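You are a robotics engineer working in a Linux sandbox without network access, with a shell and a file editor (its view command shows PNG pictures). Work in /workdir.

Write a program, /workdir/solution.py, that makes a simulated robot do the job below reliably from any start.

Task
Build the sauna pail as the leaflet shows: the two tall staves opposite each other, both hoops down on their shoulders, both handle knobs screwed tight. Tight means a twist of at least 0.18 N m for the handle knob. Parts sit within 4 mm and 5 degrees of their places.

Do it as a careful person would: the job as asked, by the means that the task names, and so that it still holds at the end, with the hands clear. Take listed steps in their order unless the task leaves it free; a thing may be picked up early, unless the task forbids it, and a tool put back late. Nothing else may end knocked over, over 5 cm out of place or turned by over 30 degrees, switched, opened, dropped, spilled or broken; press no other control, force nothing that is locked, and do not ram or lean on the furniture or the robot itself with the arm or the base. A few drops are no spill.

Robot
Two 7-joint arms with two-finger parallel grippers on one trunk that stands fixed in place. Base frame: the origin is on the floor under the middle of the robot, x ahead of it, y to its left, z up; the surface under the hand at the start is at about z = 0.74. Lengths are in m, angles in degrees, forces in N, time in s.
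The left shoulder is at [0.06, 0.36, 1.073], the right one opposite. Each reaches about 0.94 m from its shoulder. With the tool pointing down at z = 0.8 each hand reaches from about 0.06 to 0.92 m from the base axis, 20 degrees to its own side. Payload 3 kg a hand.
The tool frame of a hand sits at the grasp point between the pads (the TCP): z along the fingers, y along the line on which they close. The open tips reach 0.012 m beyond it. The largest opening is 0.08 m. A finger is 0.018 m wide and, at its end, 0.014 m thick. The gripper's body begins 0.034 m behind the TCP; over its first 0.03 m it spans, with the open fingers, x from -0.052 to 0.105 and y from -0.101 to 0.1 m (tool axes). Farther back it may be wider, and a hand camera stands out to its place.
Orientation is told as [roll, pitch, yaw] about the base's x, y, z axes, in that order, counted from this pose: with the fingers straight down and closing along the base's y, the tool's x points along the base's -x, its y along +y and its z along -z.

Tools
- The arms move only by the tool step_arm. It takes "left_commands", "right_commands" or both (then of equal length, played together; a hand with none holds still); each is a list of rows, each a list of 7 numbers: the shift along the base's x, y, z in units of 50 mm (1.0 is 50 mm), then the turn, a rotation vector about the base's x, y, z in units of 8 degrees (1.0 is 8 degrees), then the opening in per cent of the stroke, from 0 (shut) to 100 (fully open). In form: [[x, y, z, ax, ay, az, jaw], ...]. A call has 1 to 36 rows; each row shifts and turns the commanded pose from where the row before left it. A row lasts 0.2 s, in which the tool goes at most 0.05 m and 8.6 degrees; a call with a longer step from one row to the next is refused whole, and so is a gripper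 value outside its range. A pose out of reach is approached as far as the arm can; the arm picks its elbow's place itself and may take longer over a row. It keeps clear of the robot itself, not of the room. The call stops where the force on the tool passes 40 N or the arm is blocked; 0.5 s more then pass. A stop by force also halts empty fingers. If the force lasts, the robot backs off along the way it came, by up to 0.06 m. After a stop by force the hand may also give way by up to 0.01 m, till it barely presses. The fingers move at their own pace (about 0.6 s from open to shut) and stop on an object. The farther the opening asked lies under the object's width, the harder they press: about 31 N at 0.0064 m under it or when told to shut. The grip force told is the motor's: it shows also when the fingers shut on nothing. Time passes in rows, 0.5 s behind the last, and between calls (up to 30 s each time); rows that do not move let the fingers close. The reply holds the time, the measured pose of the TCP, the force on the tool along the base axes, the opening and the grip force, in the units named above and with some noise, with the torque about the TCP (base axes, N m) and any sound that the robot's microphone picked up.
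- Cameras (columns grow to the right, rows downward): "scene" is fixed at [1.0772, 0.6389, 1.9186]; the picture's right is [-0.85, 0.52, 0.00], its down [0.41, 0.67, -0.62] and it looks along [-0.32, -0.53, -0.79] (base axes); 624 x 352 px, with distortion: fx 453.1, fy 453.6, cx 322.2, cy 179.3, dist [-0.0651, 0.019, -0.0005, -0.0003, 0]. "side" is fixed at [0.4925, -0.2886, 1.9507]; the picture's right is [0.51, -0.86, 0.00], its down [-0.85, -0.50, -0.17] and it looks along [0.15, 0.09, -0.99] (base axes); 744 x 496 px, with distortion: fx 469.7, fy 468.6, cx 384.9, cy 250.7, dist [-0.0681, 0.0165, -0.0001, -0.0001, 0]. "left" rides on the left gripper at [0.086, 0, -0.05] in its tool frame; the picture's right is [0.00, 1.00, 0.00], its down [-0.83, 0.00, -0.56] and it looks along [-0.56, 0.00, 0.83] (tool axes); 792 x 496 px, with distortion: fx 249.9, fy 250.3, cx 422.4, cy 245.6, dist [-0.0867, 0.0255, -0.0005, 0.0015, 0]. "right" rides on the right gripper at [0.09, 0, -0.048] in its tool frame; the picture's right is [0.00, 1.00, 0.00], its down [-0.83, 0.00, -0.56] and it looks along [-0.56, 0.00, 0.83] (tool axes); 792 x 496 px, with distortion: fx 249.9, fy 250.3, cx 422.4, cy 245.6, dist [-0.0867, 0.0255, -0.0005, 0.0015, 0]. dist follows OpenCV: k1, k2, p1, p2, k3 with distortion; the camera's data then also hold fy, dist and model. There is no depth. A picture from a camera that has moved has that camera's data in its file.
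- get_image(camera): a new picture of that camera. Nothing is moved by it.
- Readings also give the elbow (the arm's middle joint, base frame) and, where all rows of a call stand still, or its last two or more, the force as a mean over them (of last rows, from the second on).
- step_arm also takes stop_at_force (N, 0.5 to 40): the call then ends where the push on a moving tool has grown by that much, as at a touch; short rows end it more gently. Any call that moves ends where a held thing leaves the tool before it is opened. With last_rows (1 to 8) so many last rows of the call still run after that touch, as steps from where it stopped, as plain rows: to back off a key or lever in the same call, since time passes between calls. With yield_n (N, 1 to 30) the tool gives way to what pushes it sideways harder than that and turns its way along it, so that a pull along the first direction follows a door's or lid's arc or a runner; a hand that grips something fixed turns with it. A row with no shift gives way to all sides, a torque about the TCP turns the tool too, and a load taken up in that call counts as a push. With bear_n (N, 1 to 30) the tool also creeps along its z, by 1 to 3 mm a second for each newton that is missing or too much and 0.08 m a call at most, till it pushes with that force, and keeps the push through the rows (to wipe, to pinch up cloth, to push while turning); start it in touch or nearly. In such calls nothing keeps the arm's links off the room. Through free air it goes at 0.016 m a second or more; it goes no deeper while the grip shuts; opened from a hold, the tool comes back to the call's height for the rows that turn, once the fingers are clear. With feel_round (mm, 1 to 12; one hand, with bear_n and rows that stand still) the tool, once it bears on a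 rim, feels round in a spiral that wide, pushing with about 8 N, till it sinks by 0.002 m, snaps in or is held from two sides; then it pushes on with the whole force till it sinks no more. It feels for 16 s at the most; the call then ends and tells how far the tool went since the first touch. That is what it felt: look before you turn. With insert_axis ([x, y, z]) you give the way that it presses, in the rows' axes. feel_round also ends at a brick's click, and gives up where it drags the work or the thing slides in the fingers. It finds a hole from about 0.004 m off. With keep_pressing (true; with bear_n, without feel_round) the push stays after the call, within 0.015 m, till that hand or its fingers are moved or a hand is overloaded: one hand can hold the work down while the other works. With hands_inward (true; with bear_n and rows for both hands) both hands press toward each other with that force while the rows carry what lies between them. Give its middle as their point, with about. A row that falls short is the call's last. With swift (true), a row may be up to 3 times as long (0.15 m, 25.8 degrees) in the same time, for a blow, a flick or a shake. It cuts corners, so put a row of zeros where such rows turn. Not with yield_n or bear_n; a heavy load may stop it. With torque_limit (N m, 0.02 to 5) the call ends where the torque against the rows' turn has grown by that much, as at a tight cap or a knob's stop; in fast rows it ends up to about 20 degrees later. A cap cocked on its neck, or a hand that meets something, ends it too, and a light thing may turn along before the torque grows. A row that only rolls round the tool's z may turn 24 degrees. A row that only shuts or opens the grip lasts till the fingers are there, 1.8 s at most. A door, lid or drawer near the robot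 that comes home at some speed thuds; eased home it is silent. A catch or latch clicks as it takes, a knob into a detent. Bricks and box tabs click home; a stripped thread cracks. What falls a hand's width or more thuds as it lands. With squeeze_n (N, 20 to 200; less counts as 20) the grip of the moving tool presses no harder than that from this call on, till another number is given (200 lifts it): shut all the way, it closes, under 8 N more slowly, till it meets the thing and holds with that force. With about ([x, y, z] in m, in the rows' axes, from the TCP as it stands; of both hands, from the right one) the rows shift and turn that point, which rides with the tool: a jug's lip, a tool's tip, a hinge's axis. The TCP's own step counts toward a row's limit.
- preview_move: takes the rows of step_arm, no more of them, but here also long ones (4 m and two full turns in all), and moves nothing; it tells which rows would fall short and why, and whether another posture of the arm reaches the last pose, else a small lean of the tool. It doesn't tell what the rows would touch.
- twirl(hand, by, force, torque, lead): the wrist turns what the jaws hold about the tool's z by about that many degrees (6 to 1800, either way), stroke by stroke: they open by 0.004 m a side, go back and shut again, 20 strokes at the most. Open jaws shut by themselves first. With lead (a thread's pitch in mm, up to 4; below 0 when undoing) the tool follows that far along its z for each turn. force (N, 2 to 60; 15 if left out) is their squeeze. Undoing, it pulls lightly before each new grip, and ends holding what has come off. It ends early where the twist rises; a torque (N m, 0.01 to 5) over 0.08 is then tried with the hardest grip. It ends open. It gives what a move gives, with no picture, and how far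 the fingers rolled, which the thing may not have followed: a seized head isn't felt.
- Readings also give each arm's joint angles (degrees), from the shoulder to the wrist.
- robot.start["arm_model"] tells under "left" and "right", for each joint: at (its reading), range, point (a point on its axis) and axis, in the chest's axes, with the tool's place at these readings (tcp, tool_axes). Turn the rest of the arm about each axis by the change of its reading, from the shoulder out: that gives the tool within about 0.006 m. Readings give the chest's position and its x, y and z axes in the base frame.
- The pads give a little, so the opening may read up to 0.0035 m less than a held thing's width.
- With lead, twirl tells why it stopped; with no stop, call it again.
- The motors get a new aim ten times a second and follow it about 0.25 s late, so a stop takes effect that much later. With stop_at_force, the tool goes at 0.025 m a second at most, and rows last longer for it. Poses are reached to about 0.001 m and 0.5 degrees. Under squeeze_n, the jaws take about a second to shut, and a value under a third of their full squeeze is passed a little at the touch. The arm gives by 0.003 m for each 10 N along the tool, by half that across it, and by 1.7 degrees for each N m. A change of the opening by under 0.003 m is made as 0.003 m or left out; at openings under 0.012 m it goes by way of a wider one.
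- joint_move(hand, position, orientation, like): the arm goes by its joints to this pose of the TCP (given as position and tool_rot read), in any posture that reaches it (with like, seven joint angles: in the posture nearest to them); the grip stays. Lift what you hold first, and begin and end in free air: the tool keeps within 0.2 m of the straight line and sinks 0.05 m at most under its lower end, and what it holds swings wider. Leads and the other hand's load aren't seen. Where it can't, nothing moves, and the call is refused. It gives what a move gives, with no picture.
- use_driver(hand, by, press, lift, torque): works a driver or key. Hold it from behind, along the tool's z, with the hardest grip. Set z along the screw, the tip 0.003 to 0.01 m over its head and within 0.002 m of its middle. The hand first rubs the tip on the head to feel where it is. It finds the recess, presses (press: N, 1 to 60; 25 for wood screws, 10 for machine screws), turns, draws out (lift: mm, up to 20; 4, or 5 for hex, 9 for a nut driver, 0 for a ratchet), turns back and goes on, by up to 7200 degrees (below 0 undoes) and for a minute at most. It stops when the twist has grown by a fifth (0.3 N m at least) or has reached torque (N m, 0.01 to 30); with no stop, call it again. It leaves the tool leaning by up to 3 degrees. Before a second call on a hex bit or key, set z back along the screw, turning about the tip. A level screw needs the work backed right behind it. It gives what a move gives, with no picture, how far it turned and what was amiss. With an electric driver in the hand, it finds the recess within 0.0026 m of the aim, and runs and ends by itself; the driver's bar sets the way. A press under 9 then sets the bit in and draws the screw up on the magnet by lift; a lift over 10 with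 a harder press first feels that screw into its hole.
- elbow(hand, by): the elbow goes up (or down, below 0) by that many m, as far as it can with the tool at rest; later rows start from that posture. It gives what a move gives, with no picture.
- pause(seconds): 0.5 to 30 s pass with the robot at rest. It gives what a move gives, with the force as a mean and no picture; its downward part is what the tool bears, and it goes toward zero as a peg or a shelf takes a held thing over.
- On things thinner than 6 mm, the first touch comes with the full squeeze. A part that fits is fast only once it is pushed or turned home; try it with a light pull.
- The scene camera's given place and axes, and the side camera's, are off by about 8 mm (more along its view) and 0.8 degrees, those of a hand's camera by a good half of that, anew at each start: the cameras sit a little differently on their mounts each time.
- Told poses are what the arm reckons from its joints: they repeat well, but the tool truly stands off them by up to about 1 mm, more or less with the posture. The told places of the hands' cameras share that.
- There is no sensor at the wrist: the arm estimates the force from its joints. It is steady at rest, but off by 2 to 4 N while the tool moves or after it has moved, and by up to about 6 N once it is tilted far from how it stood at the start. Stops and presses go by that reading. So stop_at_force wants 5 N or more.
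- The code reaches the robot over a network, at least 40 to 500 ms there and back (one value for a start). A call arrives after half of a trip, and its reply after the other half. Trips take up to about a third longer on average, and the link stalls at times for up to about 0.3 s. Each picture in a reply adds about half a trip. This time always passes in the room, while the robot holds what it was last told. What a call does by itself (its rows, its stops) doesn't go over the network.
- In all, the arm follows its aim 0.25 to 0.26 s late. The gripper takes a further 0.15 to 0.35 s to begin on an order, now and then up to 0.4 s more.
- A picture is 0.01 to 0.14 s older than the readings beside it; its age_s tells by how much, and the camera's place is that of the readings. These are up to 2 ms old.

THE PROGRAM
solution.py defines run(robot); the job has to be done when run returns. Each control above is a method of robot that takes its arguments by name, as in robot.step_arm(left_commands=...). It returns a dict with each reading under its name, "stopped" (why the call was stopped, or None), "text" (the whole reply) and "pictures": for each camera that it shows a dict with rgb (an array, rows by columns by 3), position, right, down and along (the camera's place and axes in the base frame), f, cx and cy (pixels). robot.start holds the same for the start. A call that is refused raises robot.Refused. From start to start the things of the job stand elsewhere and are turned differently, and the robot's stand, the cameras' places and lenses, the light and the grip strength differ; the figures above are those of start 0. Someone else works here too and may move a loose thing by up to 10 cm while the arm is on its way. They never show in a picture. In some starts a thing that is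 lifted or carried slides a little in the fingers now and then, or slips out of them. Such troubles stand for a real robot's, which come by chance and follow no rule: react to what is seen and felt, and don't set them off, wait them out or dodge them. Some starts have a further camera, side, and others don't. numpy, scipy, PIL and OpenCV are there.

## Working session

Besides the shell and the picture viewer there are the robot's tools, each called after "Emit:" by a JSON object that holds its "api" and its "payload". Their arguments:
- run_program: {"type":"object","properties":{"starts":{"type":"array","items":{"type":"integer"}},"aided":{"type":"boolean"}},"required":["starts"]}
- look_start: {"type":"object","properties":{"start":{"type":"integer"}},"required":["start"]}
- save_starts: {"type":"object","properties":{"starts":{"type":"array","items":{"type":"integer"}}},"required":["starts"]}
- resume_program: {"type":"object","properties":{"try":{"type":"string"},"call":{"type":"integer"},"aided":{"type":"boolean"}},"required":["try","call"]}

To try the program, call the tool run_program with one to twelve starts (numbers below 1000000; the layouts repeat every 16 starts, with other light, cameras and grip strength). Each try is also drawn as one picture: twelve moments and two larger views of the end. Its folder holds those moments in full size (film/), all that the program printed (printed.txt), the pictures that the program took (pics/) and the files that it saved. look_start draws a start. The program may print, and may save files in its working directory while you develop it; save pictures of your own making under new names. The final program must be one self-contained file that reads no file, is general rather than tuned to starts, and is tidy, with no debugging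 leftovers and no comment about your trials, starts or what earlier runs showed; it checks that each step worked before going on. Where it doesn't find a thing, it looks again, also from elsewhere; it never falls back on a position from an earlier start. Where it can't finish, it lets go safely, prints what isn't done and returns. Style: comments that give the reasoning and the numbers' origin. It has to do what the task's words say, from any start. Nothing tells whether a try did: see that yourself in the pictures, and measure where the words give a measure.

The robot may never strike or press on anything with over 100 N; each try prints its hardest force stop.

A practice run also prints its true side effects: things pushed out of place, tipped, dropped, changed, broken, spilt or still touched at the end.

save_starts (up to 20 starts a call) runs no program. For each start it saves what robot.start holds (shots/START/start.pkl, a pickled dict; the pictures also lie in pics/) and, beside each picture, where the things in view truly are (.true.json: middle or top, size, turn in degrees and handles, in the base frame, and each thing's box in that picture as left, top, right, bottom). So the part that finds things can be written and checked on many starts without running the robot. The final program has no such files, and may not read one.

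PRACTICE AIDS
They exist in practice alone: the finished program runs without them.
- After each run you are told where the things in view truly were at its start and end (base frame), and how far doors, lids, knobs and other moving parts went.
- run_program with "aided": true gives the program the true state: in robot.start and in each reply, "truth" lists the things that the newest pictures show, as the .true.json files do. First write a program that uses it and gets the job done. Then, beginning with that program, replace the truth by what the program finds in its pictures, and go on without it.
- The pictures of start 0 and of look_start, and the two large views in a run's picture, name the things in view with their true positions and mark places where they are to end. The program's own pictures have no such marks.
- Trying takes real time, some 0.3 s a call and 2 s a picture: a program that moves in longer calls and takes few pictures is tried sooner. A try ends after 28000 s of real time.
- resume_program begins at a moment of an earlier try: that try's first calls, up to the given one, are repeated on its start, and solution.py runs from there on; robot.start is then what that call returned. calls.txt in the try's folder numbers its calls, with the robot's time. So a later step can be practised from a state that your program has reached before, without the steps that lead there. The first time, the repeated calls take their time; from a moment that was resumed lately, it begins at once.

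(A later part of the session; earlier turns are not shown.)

View /workdir/v/a.png

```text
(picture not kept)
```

```bash
cd /workdir; for k in 26 27 30 37 39 40 41 44; do grep "PICK right short" runs/036_start$k/log.txt | sed 's/.*stave \[ *//; s/\] yaw.*tilt [0-9.]* / /; s/\] \[.*//; s/\[ *//' | awk '{printf "(%d,%d %d/%d) ", $1,$2,$4,$5}'; echo; done; sed -n 1,200p dev/mock.py | head -90
```

```text
(596,7 -90/-30) (601,167 -90/-14) (599,114 -90/0) (599,114 -90/0) (597,61 -90/0) (594,-44 90/-30) (602,220 -90/-30) (665,112 -90/-14) (662,5 90/0) (663,58 -90/0) (660,-47 90/-30) 
(580,35 -90/-30) (577,87 -90/-14) (574,140 -90/0) (570,193 -90/0) (584,-18 90/-30) (566,244 -90/-30) (639,146 -90/-14) (643,91 -90/0) (647,38 90/0) (650,-13 90/-30) 
(589,55 -90/-30) (577,212 -90/-14) (580,159 -90/0) (584,106 -90/0) (591,1 90/-30) (573,265 -90/-30) (647,164 -90/-14) (650,111 -90/0) (653,58 90/0) (657,5 90/-30) 
(635,-6 -90/-30) (594,210 -90/-14) (588,158 -90/0) (582,105 -90/0) (577,52 90/-30) (599,263 -90/-30) (571,0 90/-30) (653,150 -90/-14) (648,98 -90/0) (642,45 -90/14) 
(582,43 -90/-30) (593,201 -90/-14) (588,149 -90/0) (585,96 -90/0) (578,-9 90/-30) (595,253 -90/-30) (655,144 -90/-14) (651,91 -90/0) (648,38 -90/0) (644,-14 90/-30) 
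(593,-1 -90/-30) (586,51 90/0) (578,103 -90/0) (600,-54 90/-30) (571,155 -90/0) (564,208 -90/-30) (651,60 90/0) (644,113 -90/0) (659,7 90/0) (666,-45 90/-30) 
(568,30 -90/-30) (637,135 -90/-14) (571,136 -90/0) (569,83 -90/0) (566,-22 90/-30) (572,242 -90/-30) (635,82 -90/-14) (632,-23 90/-30) (572,189 -90/0) (634,29 90/0) 
(584,50 -90/-30) (579,208 -90/-14) (581,155 -90/0) (583,101 -90/0) (587,-3 90/-30) (576,260 -90/-30) (647,158 -90/-14) (649,104 -90/0) (651,50 90/0) (653,-1 90/-30) 
# offline dry run of the motion logic: ideal robot, no pictures.  mock.py [q] [v] layout[:seed] ...
import sys
exec(open('/workdir/dev/lib.py').read())
VERB='v' in sys.argv
def say(*a): pass
class Mock(Fake):
    class Refused(Exception): pass
    def __init__(s,k): super().__init__(k); s.t=0; s.n=0; s.pics=0; s.maxsw=0; s.grip=0
    def reply(s,stopped=None):
        r={'stopped':stopped,'text':'','clock':s.t}
        for a in (s.job.left,s.job.right):
            y,p,ro=tool_angles(a.pose); po=a.posture(a.pose,a.joints[6]); q=list(a.joints)
            if po: q[6]=po.last_joint
            r.update({a.name+'_position':a.position.copy(),a.name+'_tool_rot':[ro,p,y],a.name+'_gripper_width':a.width,a.name+'_contact_force':[0,0,0],a.name+'_moment':[0,0,0.3*(a.opening==0)],a.name+'_joint angles':q,a.name+'_elbow':po.elbow if po else a.elbow})
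        return r
    def step_arm(s,left_commands=None,right_commands=None,**k):
        a=s.job.left if left_commands else s.job.right; rows=left_commands or right_commands; s.t+=0.8+0.2*len(rows); s.n+=1
        P=a.pose.copy(); bad=0
        for r in rows:
            assert np.linalg.norm(r[:3])<=1 and np.linalg.norm(r[3:6])*8<=8.6,r
            P[:3,3]+=np.array(r[:3])*.05; P[:3,:3]=Rotation.from_rotvec(np.array(r[3:6])*8,degrees=True).as_matrix()@P[:3,:3]
            po=a.posture(P,a.joints[6])
            if po is None: bad+=1
            else: s.maxsw=max(s.maxsw,po.swivel); a.joints=[0]*6+[po.last_joint]
        if bad: print('   !! unreachable rows',bad,np.round(P[:3,3],3),np.round(tool_angles(P)))
        a.pose=P; a.width=rows[-1][6]*0.0008 or s.grip
        if a.held is not None and a.held.shape is KNOB and 'stop_at_force' in k and a.position[2]>0.9:
            d=min(np.linalg.norm((a.held.position-s.job.filled[j].position)[:2]) for j in (0,6))
            a.pose=shifted(a.pose,(s.job.pail.position[2]+BOTTOM_HEIGHT+STUD_HEIGHT-0.003*(d<0.003)-a.held.position[2])*UP)
        return s.reply()
    def elbow(s,**k): return s.reply()
    def pause(s,**k): return s.reply()
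    def twirl(s,**k): s.job.right.pose=shifted(s.job.right.pose,-0.006*UP); s.t+=180; return s.reply('twist')
def look(a): a.robot.pics+=1
Arm.look=look; Bench.track=lambda *a,**k:True
def follow(self,arm,view): arm.in_sight=True
Bench.follow=follow
def sits(self,t,seat,views):
    if len(views)<2: print('   !! side views',len(views))
    return True
Bench.sits=sits
def fk(self,knob,seat):
    a=self.right; a.set_opening(0.044); a.go((shifted(a.pose,0.015*UP),FINE)); knob.local=seat.local
Job.find_knob=fk
def cal(self,arm,thing,angles,views=()):
    n=len(self.views_of(arm,thing.position,angles,0.13))
    if n<3: print('   !! calibration views',n)
    arm.calibrated=True; return True
Job.calibrate=cal
_pick=Bench.pick
def pick(self,arm,thing,grip,target,*a):
    self.robot.grip=grip.width
    if target.parent is None: self.notes.append(f'move {thing.name}({arm.name[0]},{np.linalg.norm(target.position-thing.position)*100:.0f}cm,{wrap(yaw_of(target.pose)-yaw_of(thing.pose)):.0f},lean{tool_angles(grip.pose)[1]:.0f}{"" if self.filled else ",early"})')
    elif arm is self.left: self.notes.append('L:'+thing.name)
    return _pick(self,arm,thing,grip,target,*a)
Bench.pick=pick
_draw=Job.draw
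def draw(self,t,shift): self.notes.append(f'draw {np.round(shift[:2]*100)}'); return _draw(self,t,shift)
Job.draw=draw
_init=Trouble.__init__
def tinit(s,*a): _init(s,*a); VERB and print('   trouble',*a)
Trouble.__init__=tinit
def first_state(k):
    for run in (30,31,32,29,10,9,8):
        fs=sorted(glob.glob(f'/workdir/runs/{run:03d}_start*/state_*.pkl'))
        for f in fs:
            n=int(f.split('start')[1].split('/')[0])
            if n%16==k: return dict(pickle.load(open(f,'rb')),run=(run,n),n=int(f[-7:-4]))
def mockjob(k,seed=0):
    M=Mock(0); J=Job(M); M.job=J; st=first_state(k)
    if st is None: return None,None
    allt=[J.pail,J.rack,J.wide,J.narrow,J.liner,J.bar]+J.knobs+J.staves
    for t,(n,s,l,p) in zip(allt,st['T']):
        t.shape=SHAPES[s]; t.local=l if t in J.staves else on_table(l)
        if t in J.staves: t.name=n
    J.things=allt; S=loadstate(st['run'],st['n']); J.top=bare_table([loadlook(st['run'],n,S)[1] for n in looks(st['run'])[:4]],S.things); J.notes=[]
    if seed:
        rng=np.random.default_rng(seed*16+k); t=([J.pail]*2+J.parts)[seed%8]
        while True:
            pose=frame(t.position+rng.uniform(0.04,0.1)*heading(rng.uniform(0,360)),yaw_of(t.pose)+rng.uniform(-20,20)); c=carry(pose,t.shape.corners)[:,:2]
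            if J.room([t]).gaps([(t.shape,pose)]).min()>0.01 and (c>TABLE_TOP[0]-0.02).all(): break
        J.notes.append(f'[{t.name} {np.round((pose-t.pose)[:2,3]*100)}]'); t.pose=pose
    for a in (J.left,J.right): a.go((shifted(a.pose,(1.12-a.position[2])*UP),FREE))
    J.park(J.left); J.right.calibrated=True
    return J,M
if sys.argv[0].endswith('mock.py'):
  quick='q' in sys.argv
  for arg in [a for a in sys.argv[1:] if a not in 'qv']:
    J,M=mockjob(*map(int,arg.split(':'))); t=time.time()
    if J is None: continue
```

```bash
cd /workdir; wc -l dev/src/*; cat dev/src/10_geometry.py dev/src/20_kit.py
```

```text
  251 dev/src/10_geometry.py
  100 dev/src/20_kit.py
  334 dev/src/30_vision.py
  197 dev/src/40_arm.py
  360 dev/src/50_bench.py
  543 dev/src/60_job.py
   12 dev/src/90_run.py
 1797 total
import itertools
from collections import namedtuple
from contextlib import suppress

import cv2
import numpy as np
from scipy.ndimage import map_coordinates
from scipy.spatial import ConvexHull
from scipy.spatial.transform import Rotation

# ------------------------------------------------------------------ frames
# Poses are 4 x 4 matrices in the base frame, lengths in m, angles in degrees.

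TOLERANCE, TURN_TOLERANCE = 0.004, 5.0  # the task's
UP = np.array([0.0, 0.0, 1.0])
FINGERS_DOWN = np.diag([-1.0, 1.0, -1.0, 1.0])  # the tool's axes at zero roll, pitch and yaw


def frame(position=(0, 0, 0), yaw=0.0, pitch=0.0, roll=0.0):
    pose = np.eye(4)
    pose[:3, :3] = Rotation.from_euler("xyz", [roll, pitch, yaw], degrees=True).as_matrix()
    pose[:3, 3] = position
    return pose


def tool(position, yaw=0.0, lean=0.0, roll=0.0):
    """A tool pose. It leans about the closing line; below 0 the camera's side is the low one."""
    return frame(position, yaw, lean, roll) @ FINGERS_DOWN


def tool_angles(pose):
    """Yaw, lean and roll, as tool() takes them."""
    return Rotation.from_matrix((pose @ FINGERS_DOWN)[:3, :3]).as_euler("xyz", degrees=True)[::-1]


def upright(pose):
    """The tool pose with the same closing line that leans least."""
    across = pose[:3, 1]
    down = unit(across * across[2] - UP)
    pose = pose.copy()
    pose[:3, :3] = np.array([np.cross(across, down), across, down]).T
    return pose


def backed(pose, by):
    """The tool pose as nearly straight above as the fingers can slide off what is between them."""
    return shifted(pose, -by * upright(pose)[:3, 2])


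def inverse(pose):
    back = np.eye(4)
    back[:3, :3] = pose[:3, :3].T
    back[:3, 3] = -pose[:3, :3].T @ pose[:3, 3]
    return back


def carry(pose, points):
    return np.asarray(points, float) @ pose[:3, :3].T + pose[:3, 3]


def shifted(pose, by):
    pose = pose.copy()
    pose[:3, 3] += by
    return pose


def placed(pose, position):
    return shifted(pose, position - pose[:3, 3])


def twist(step):
    """The pose of a small step: a shift in m, then a rotation vector in radians."""
    pose = np.eye(4)
    pose[:3, :3] = Rotation.from_rotvec(step[3:]).as_matrix()
    pose[:3, 3] = step[:3]
    return pose


def unit(vectors):
    return vectors / (np.linalg.norm(vectors, axis=-1, keepdims=True) + 1e-12)


def heading(angle):
    return np.array([np.cos(np.radians(angle)), np.sin(np.radians(angle)), 0.0])


def bearing(vector):
    return np.degrees(np.arctan2(vector[1], vector[0]))


def wrap(angle, period=360.0):
    return (angle + period / 2) % period - period / 2


def yaw_of(pose):
    return bearing(pose[:3, 0])


def tilt_of(pose):
    return np.degrees(np.arccos(np.clip(pose[2, 2], -1, 1)))


def apart(a, b):
    """Distance and angle between two poses."""
    turn = Rotation.from_matrix(a[:3, :3] @ b[:3, :3].T).magnitude()
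    return np.linalg.norm(a[:3, 3] - b[:3, 3]), np.degrees(turn)


# ------------------------------------------------------------------ solids
# One model of each thing serves both to find it in pictures and to keep clear of it.

def prism(outline, low, high):
    return [(x, y, z) for x, y in outline for z in (low, high)]


def box(xs, ys, zs):
    return list(itertools.product(xs, ys, zs))


def circle(radius, count=48, x=0.0, y=0.0):
    return [(x + radius * c, y + radius * s) for c, s, _ in map(heading, np.arange(count) * 360 / count)]


class Shape:
    """A union of convex solids, each given by its corners. Holes are (anticlockwise outline,
    height) on a face that looks up; only their rims are modelled."""

    def __init__(self, solids, holes=(), spacing=0.004):
        self.solids = [np.array(corners, float) for corners in solids]
        planes, edges = [], []
        for corners in self.solids:
            hull = ConvexHull(corners)
            _, first = np.unique(np.round(hull.equations, 5) + 0.0, axis=0, return_index=True)
            planes.append(hull.equations[first])
            for face, others in enumerate(hull.neighbors):
                for k, other in enumerate(others):
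                    sides = hull.equations[[face, other], :3]
                    if face < other and sides[0] @ sides[1] < 0.9999:
                        edges.append((*corners[np.delete(hull.simplices[face], k)], *sides, False))
        for outline, z in holes:
            rim = np.c_[outline, np.full(len(outline), z)]
            for a, b in zip(rim, np.roll(rim, -1, axis=0)):
                edges.append((a, b, UP, unit(np.cross(UP, b - a)), True))
        samples = []
        for a, b, one, two, hole in edges:
            count = max(1, round(np.linalg.norm(b - a) / spacing))
            samples += [np.r_[a + (b - a) * (k + 0.5) / count, unit(b - a), one, two, hole]
                        for k in range(count)]
        samples = np.array(samples)
        self.points, self.tangents, self.one, self.two = (samples[:, k:k + 3] for k in (0, 3, 6, 9))
        self.hole = samples[:, 12] > 0
        self.planes = np.vstack(planes).astype(np.float32)
        self.starts = np.cumsum([0] + [len(p) for p in planes[:-1]])
        self.corners = np.vstack(self.solids)
        self.low, self.high = self.corners.min(axis=0), self.corners.max(axis=0)
        self.box = np.array(box(*zip(self.low, self.high)))
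        dense = np.vstack([self.corners, self.points])
        self.skin = dense[np.unique(np.round(dense / 0.004), axis=0, return_index=True)[1]]

    def distance(self, points):
        """How far each point lies outside; a lower bound, and exact in front of a face."""
        beyond = points.astype(np.float32) @ self.planes[:, :3].T + self.planes[:, 3]
        return np.maximum.reduceat(beyond, self.starts, axis=1).min(axis=1)

    def nearest(self, points, within):
        points = points[((points > self.low - within) & (points < self.high + within)).all(axis=1)]
        return min(within, float(self.distance(points).min())) if len(points) else within

    def first_hit(self, origin, rays):
        """The multiple of each ray at which it meets the shape; infinite where it passes by."""
        hits = np.full(len(rays), np.inf)
        ends = (np.array([self.low, self.high]) - origin)[:, None] / np.where(rays == 0, 1e-9, rays)
        near = ends.min(axis=0).max(axis=1) <= ends.max(axis=0).min(axis=1)
        rate = (rays[near] @ self.planes[:, :3].T).astype(np.float32)
        rate[rate == 0] = 1e-9
        at = -(self.planes[:, :3] @ origin + self.planes[:, 3]).astype(np.float32) / rate
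        enter = np.maximum.reduceat(np.where(rate < 0, at, -np.inf), self.starts, axis=1)
        leave = np.minimum.reduceat(np.where(rate > 0, at, np.inf), self.starts, axis=1)
        hits[near] = np.where((enter < leave) & (enter > 0), enter, np.inf).min(axis=1)
        return hits


class Place:
    """A pose that counts from a parent, if it has one: a thing to sit in or on, or a hand."""

    def __init__(self, local, parent=None):
        self.local, self.parent = local, parent

    @property
    def pose(self):
        return self.local if self.parent is None else self.parent.pose @ self.local

    @pose.setter
    def pose(self, pose):
        local = pose.copy() if self.parent is None else inverse(self.parent.pose) @ pose
        local[:3, :3] = Rotation.from_matrix(local[:3, :3]).as_matrix()  # or rounding errors would build up
        self.local = local

    @property
    def position(self):
        return self.pose[:3, 3]


class Thing(Place):
    def __init__(self, name, shape, local, parent=None):
        super().__init__(local, parent)
        self.name, self.shape = name, shape

    @property
    def place(self):
        return Place(self.local, self.parent)

    @place.setter
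    def place(self, place):
        self.local, self.parent = place.local, place.parent

    def excess(self, seat):
        """How far its highest-standing corner is over where it would be on the seat."""
        return (carry(self.pose, self.shape.corners) - carry(seat.pose, self.shape.corners))[:, 2].max()

    def rests_on(self, seat):
        shift, turn = apart(self.pose, seat.pose)
        return max(shift, self.excess(seat)) < TOLERANCE and turn < TURN_TOLERANCE


class Room:
    """Some things as they stand now, to try many poses against."""

    def __init__(self, things):
        self.things = list(things)
        self.poses = [thing.pose for thing in self.things]
        boxes = np.array([carry(p, t.shape.box) for t, p in zip(self.things, self.poses)]).reshape(-1, 8, 3)
        self.low, self.high = boxes.min(axis=1), boxes.max(axis=1)

    def gaps(self, bodies, within=0.03):
        """For each thing, the free space to the nearest of the (shape, pose) pairs, up to `within`."""
        gaps = np.full(len(self.things), within)
        for shape, pose in bodies:
            corners = carry(pose, shape.corners)
            near = (self.low - within < corners.max(axis=0)) & (self.high + within > corners.min(axis=0))
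            for k in np.flatnonzero(near.all(axis=1)):
                other, between = self.things[k].shape, inverse(self.poses[k]) @ pose
                gaps[k] = min(gaps[k], other.nearest(carry(between, shape.skin), within),
                              shape.nearest(carry(inverse(between), other.skin), within))
        return gaps

    def first_hit(self, origin, rays):
        hits = np.full(len(rays), np.inf)
        for thing, pose in zip(self.things, self.poses):
            hits = np.minimum(hits, thing.shape.first_hit(carry(inverse(pose), origin), rays @ pose[:3, :3]))
        return hits


# ------------------------------------------------------------------ the kit
# The parts' own dimensions, measured on close pictures of them; good to about 0.5 mm.

TABLE = 0.74
TABLE_TOP = np.array([(0.52, -0.85), (1.1, 0.45)])  # its near right and far left corner
BOTTOM_HEIGHT = 0.028
SLOT_RADIUS = 0.0795  # of the twelve slots, and so of the tenons, studs and the bar's holes
TENON = 0.020
SHOULDERS, STAVE_HEIGHT, NECK_HEIGHT, STUD_HEIGHT = (0.0305, 0.0905), 0.125, 0.195, 0.218  # above the tenon
RACK_HEIGHT, RACK_ROWS, RACK_PITCH = 0.027, 0.066, 0.053
LINER_RADIUS, LINER_HEIGHT = 0.071, 0.139
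BAR_HEIGHT, KNOB_HEIGHT = 0.014, 0.020


def on_table(pose):
    return frame((*pose[:2, 3], TABLE), yaw_of(pose))


def stave_shape(tall):
    """The origin is where the tenon meets the body; x points out of the pail."""

    def section(radius, z):
        # A twelfth of the ring, less 0.6 mm a side, flat on the inside.
        half = 15 - np.degrees(0.0006 / radius)
        arc = [radius * heading(a) + [-SLOT_RADIUS, 0, z] for a in np.linspace(-half, half, 5)]
        return arc + box([-0.0054], (-0.0194, 0.0194), [z])

    def step(radius, low, high, chamfer):
        return section(radius, low) + section(radius, high - 1.8 * chamfer) + section(radius - chamfer, high)

    tenon = box((-0.0046, 0.0046), (-0.0127, 0.0127), (0.001, 0.0034 - TENON)) + box((-0.003, 0.003), (-0.011, 0.011), [-TENON])
    body = [step(0.0945, 0, SHOULDERS[0], 0.001), step(0.0902, 0.028, SHOULDERS[1], 0.001), step(0.0862, 0.088, STAVE_HEIGHT, 0.0032)]
    return Shape([tenon] + body + NECK.solids * tall)


def ledges(tall):
    """The short edges across a stave's two sides, as pairs of ends: at its top, its upper shoulder and its neck."""
    top, chamfer, foot, shoulder = (radius * heading(14.6) + (-SLOT_RADIUS, 0, z) for radius, z in (
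        (0.083, STAVE_HEIGHT), (0.0862, STAVE_HEIGHT - 0.0058), (0.0862, SHOULDERS[1]), (0.0892, SHOULDERS[1])))
    ends = [((-0.0054, 0.0194, STAVE_HEIGHT), top), (top, chamfer), (foot, shoulder)]
    ends += [box((-0.0054, 0.0046), [0.0126], [NECK_HEIGHT]), box((-0.002, 0.002), [0.002], [STUD_HEIGHT])] * tall
    return np.vstack([ends, np.array(ends) * (1, -1, 1)])


def tube(radius, wall, height, count):
    outer, inner = circle(radius, count), circle(radius - wall, count)
    return [prism([outer[k - 1], outer[k], inner[k - 1], inner[k]], 0, height) for k in range(count)]


def hoop_shape(radius, height):
    """The two ears lie along x."""
    ears = [box((s * (radius - 0.001), s * (radius + 0.018)), (-0.0068, 0.0068), (0, height)) for s in (-1, 1)]
    return Shape(tube(radius, 0.002, height, 48) + ears, spacing=0.006)


def knob_shape():
    """Three pairs of lobes, one of them along x, on a brass collar."""
    solids = [prism(circle(0.009, 16), 0, 0.0065)]
    for axis in (0, 60, 120):
        solids.append([0.009 * heading(axis + end) + radius * heading(axis + end + a) + z * UP
                       for end in (0, 180) for a in range(-75, 76, 30)
                       for radius, z in ((0.0062, 0.0062), (0.0062, 0.0181), (0.0043, KNOB_HEIGHT))])
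    return Shape(solids, [(circle(0.0034, 16), KNOB_HEIGHT)])


SLOTS = [frame(SLOT_RADIUS * heading(30 * k) + BOTTOM_HEIGHT * UP, 30 * k) for k in range(12)]
RACK_SLOTS = [frame((row * RACK_ROWS, (k - 2.5) * RACK_PITCH, RACK_HEIGHT)) for row in (0.5, -0.5) for k in range(6)]
SLOT_OUTLINE = [(0.0049, -0.0134, 0), (0.0049, 0.0134, 0), (-0.0049, 0.0134, 0), (-0.0049, -0.0134, 0)]

NECK = Shape([box((-0.0054, 0.0046), (-0.0166, 0.0166), [0.119]) + box((-0.0054, 0.0046), (-0.0126, 0.0126), [NECK_HEIGHT]),
              prism(circle(0.003, 10), NECK_HEIGHT - 0.001, STUD_HEIGHT - 0.001) + prism(circle(0.0022, 10), NECK_HEIGHT, STUD_HEIGHT)])
SHORT, TALL = stave_shape(False), stave_shape(True)
LEDGES = {SHORT: ledges(False), TALL: ledges(True)}
BOTTOM = Shape([prism(circle(0.095, 72), 0, BOTTOM_HEIGHT)],
               [(carry(slot, SLOT_OUTLINE)[:, :2], BOTTOM_HEIGHT) for slot in SLOTS])
RACK = Shape([box((-0.0513, 0.0513), (-0.1588, 0.1588), (0, RACK_HEIGHT))],
             [(carry(slot, SLOT_OUTLINE)[:, :2], RACK_HEIGHT) for slot in RACK_SLOTS], spacing=0.006)
WIDE_HOOP, NARROW_HOOP = hoop_shape(0.093, 0.024), hoop_shape(0.089, 0.014)
EARS = {hoop: Shape(hoop.solids[-2:], spacing=0.003) for hoop in (WIDE_HOOP, NARROW_HOOP)}
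LINER = Shape(tube(LINER_RADIUS, 0.003, LINER_HEIGHT, 36) + [prism(circle(0.069, 12), 0, 0.003)], spacing=0.008)
BAR = Shape([box((-0.097, 0.097), (-0.013, 0.013), (0, BAR_HEIGHT))],
            [(circle(0.0041, 16, x), BAR_HEIGHT) for x in (-SLOT_RADIUS, SLOT_RADIUS)])
KNOB = knob_shape()

# The hand in its tool frame, after the robot's description and the hands' pictures of each other.
HAND = Shape([box((-0.020, 0.020), (-0.102, 0.102), [-0.035]) + box((-0.032, 0.032), (-0.102, 0.102), (-0.085, -0.1)),
              box((-0.053, -0.02), (-0.018, 0.018), (-0.047, -0.085)),  # plug
              box([0.025], (-0.008, 0.008), (-0.08, -0.1)) + box([0.085], (-0.008, 0.008), (-0.062, -0.082)),  # stalk
              [(x, y, z) for x, z in ((0.074, -0.062), (0.096, -0.044), (0.112, -0.066), (0.09, -0.085))
               for y in (-0.013, 0.013)],  # camera
              prism(circle(0.045, 12), -0.1, -0.155),  # flange
              prism(circle(0.03, 8, -0.048, -0.048) + circle(0.04, 8), -0.108, -0.14)], spacing=0.006)
# One finger, with its pad's face at y = 0.
FINGER = Shape([box((-0.009, 0.009), (0, 0.009), [0.0115]) + box((-0.009, 0.009), (0, 0.014), (0.004, -0.011)),
                box((-0.009, 0.009), (0.007, 0.015), [-0.002]) + box((-0.0105, 0.0105), (0.002, 0.028), [-0.036])])
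# Round the wrist's centre: x points to the flange, or to the elbow; y is the axis of joint 6.
WRIST = Shape([box((-0.05, 0.135), (-0.055, 0.055), (-0.056, 0.082))], spacing=0.02)
FOREARM = Shape([box((-0.055, 0.38), (-0.06, 0.13), (-0.055, 0.055))], spacing=0.02)
```

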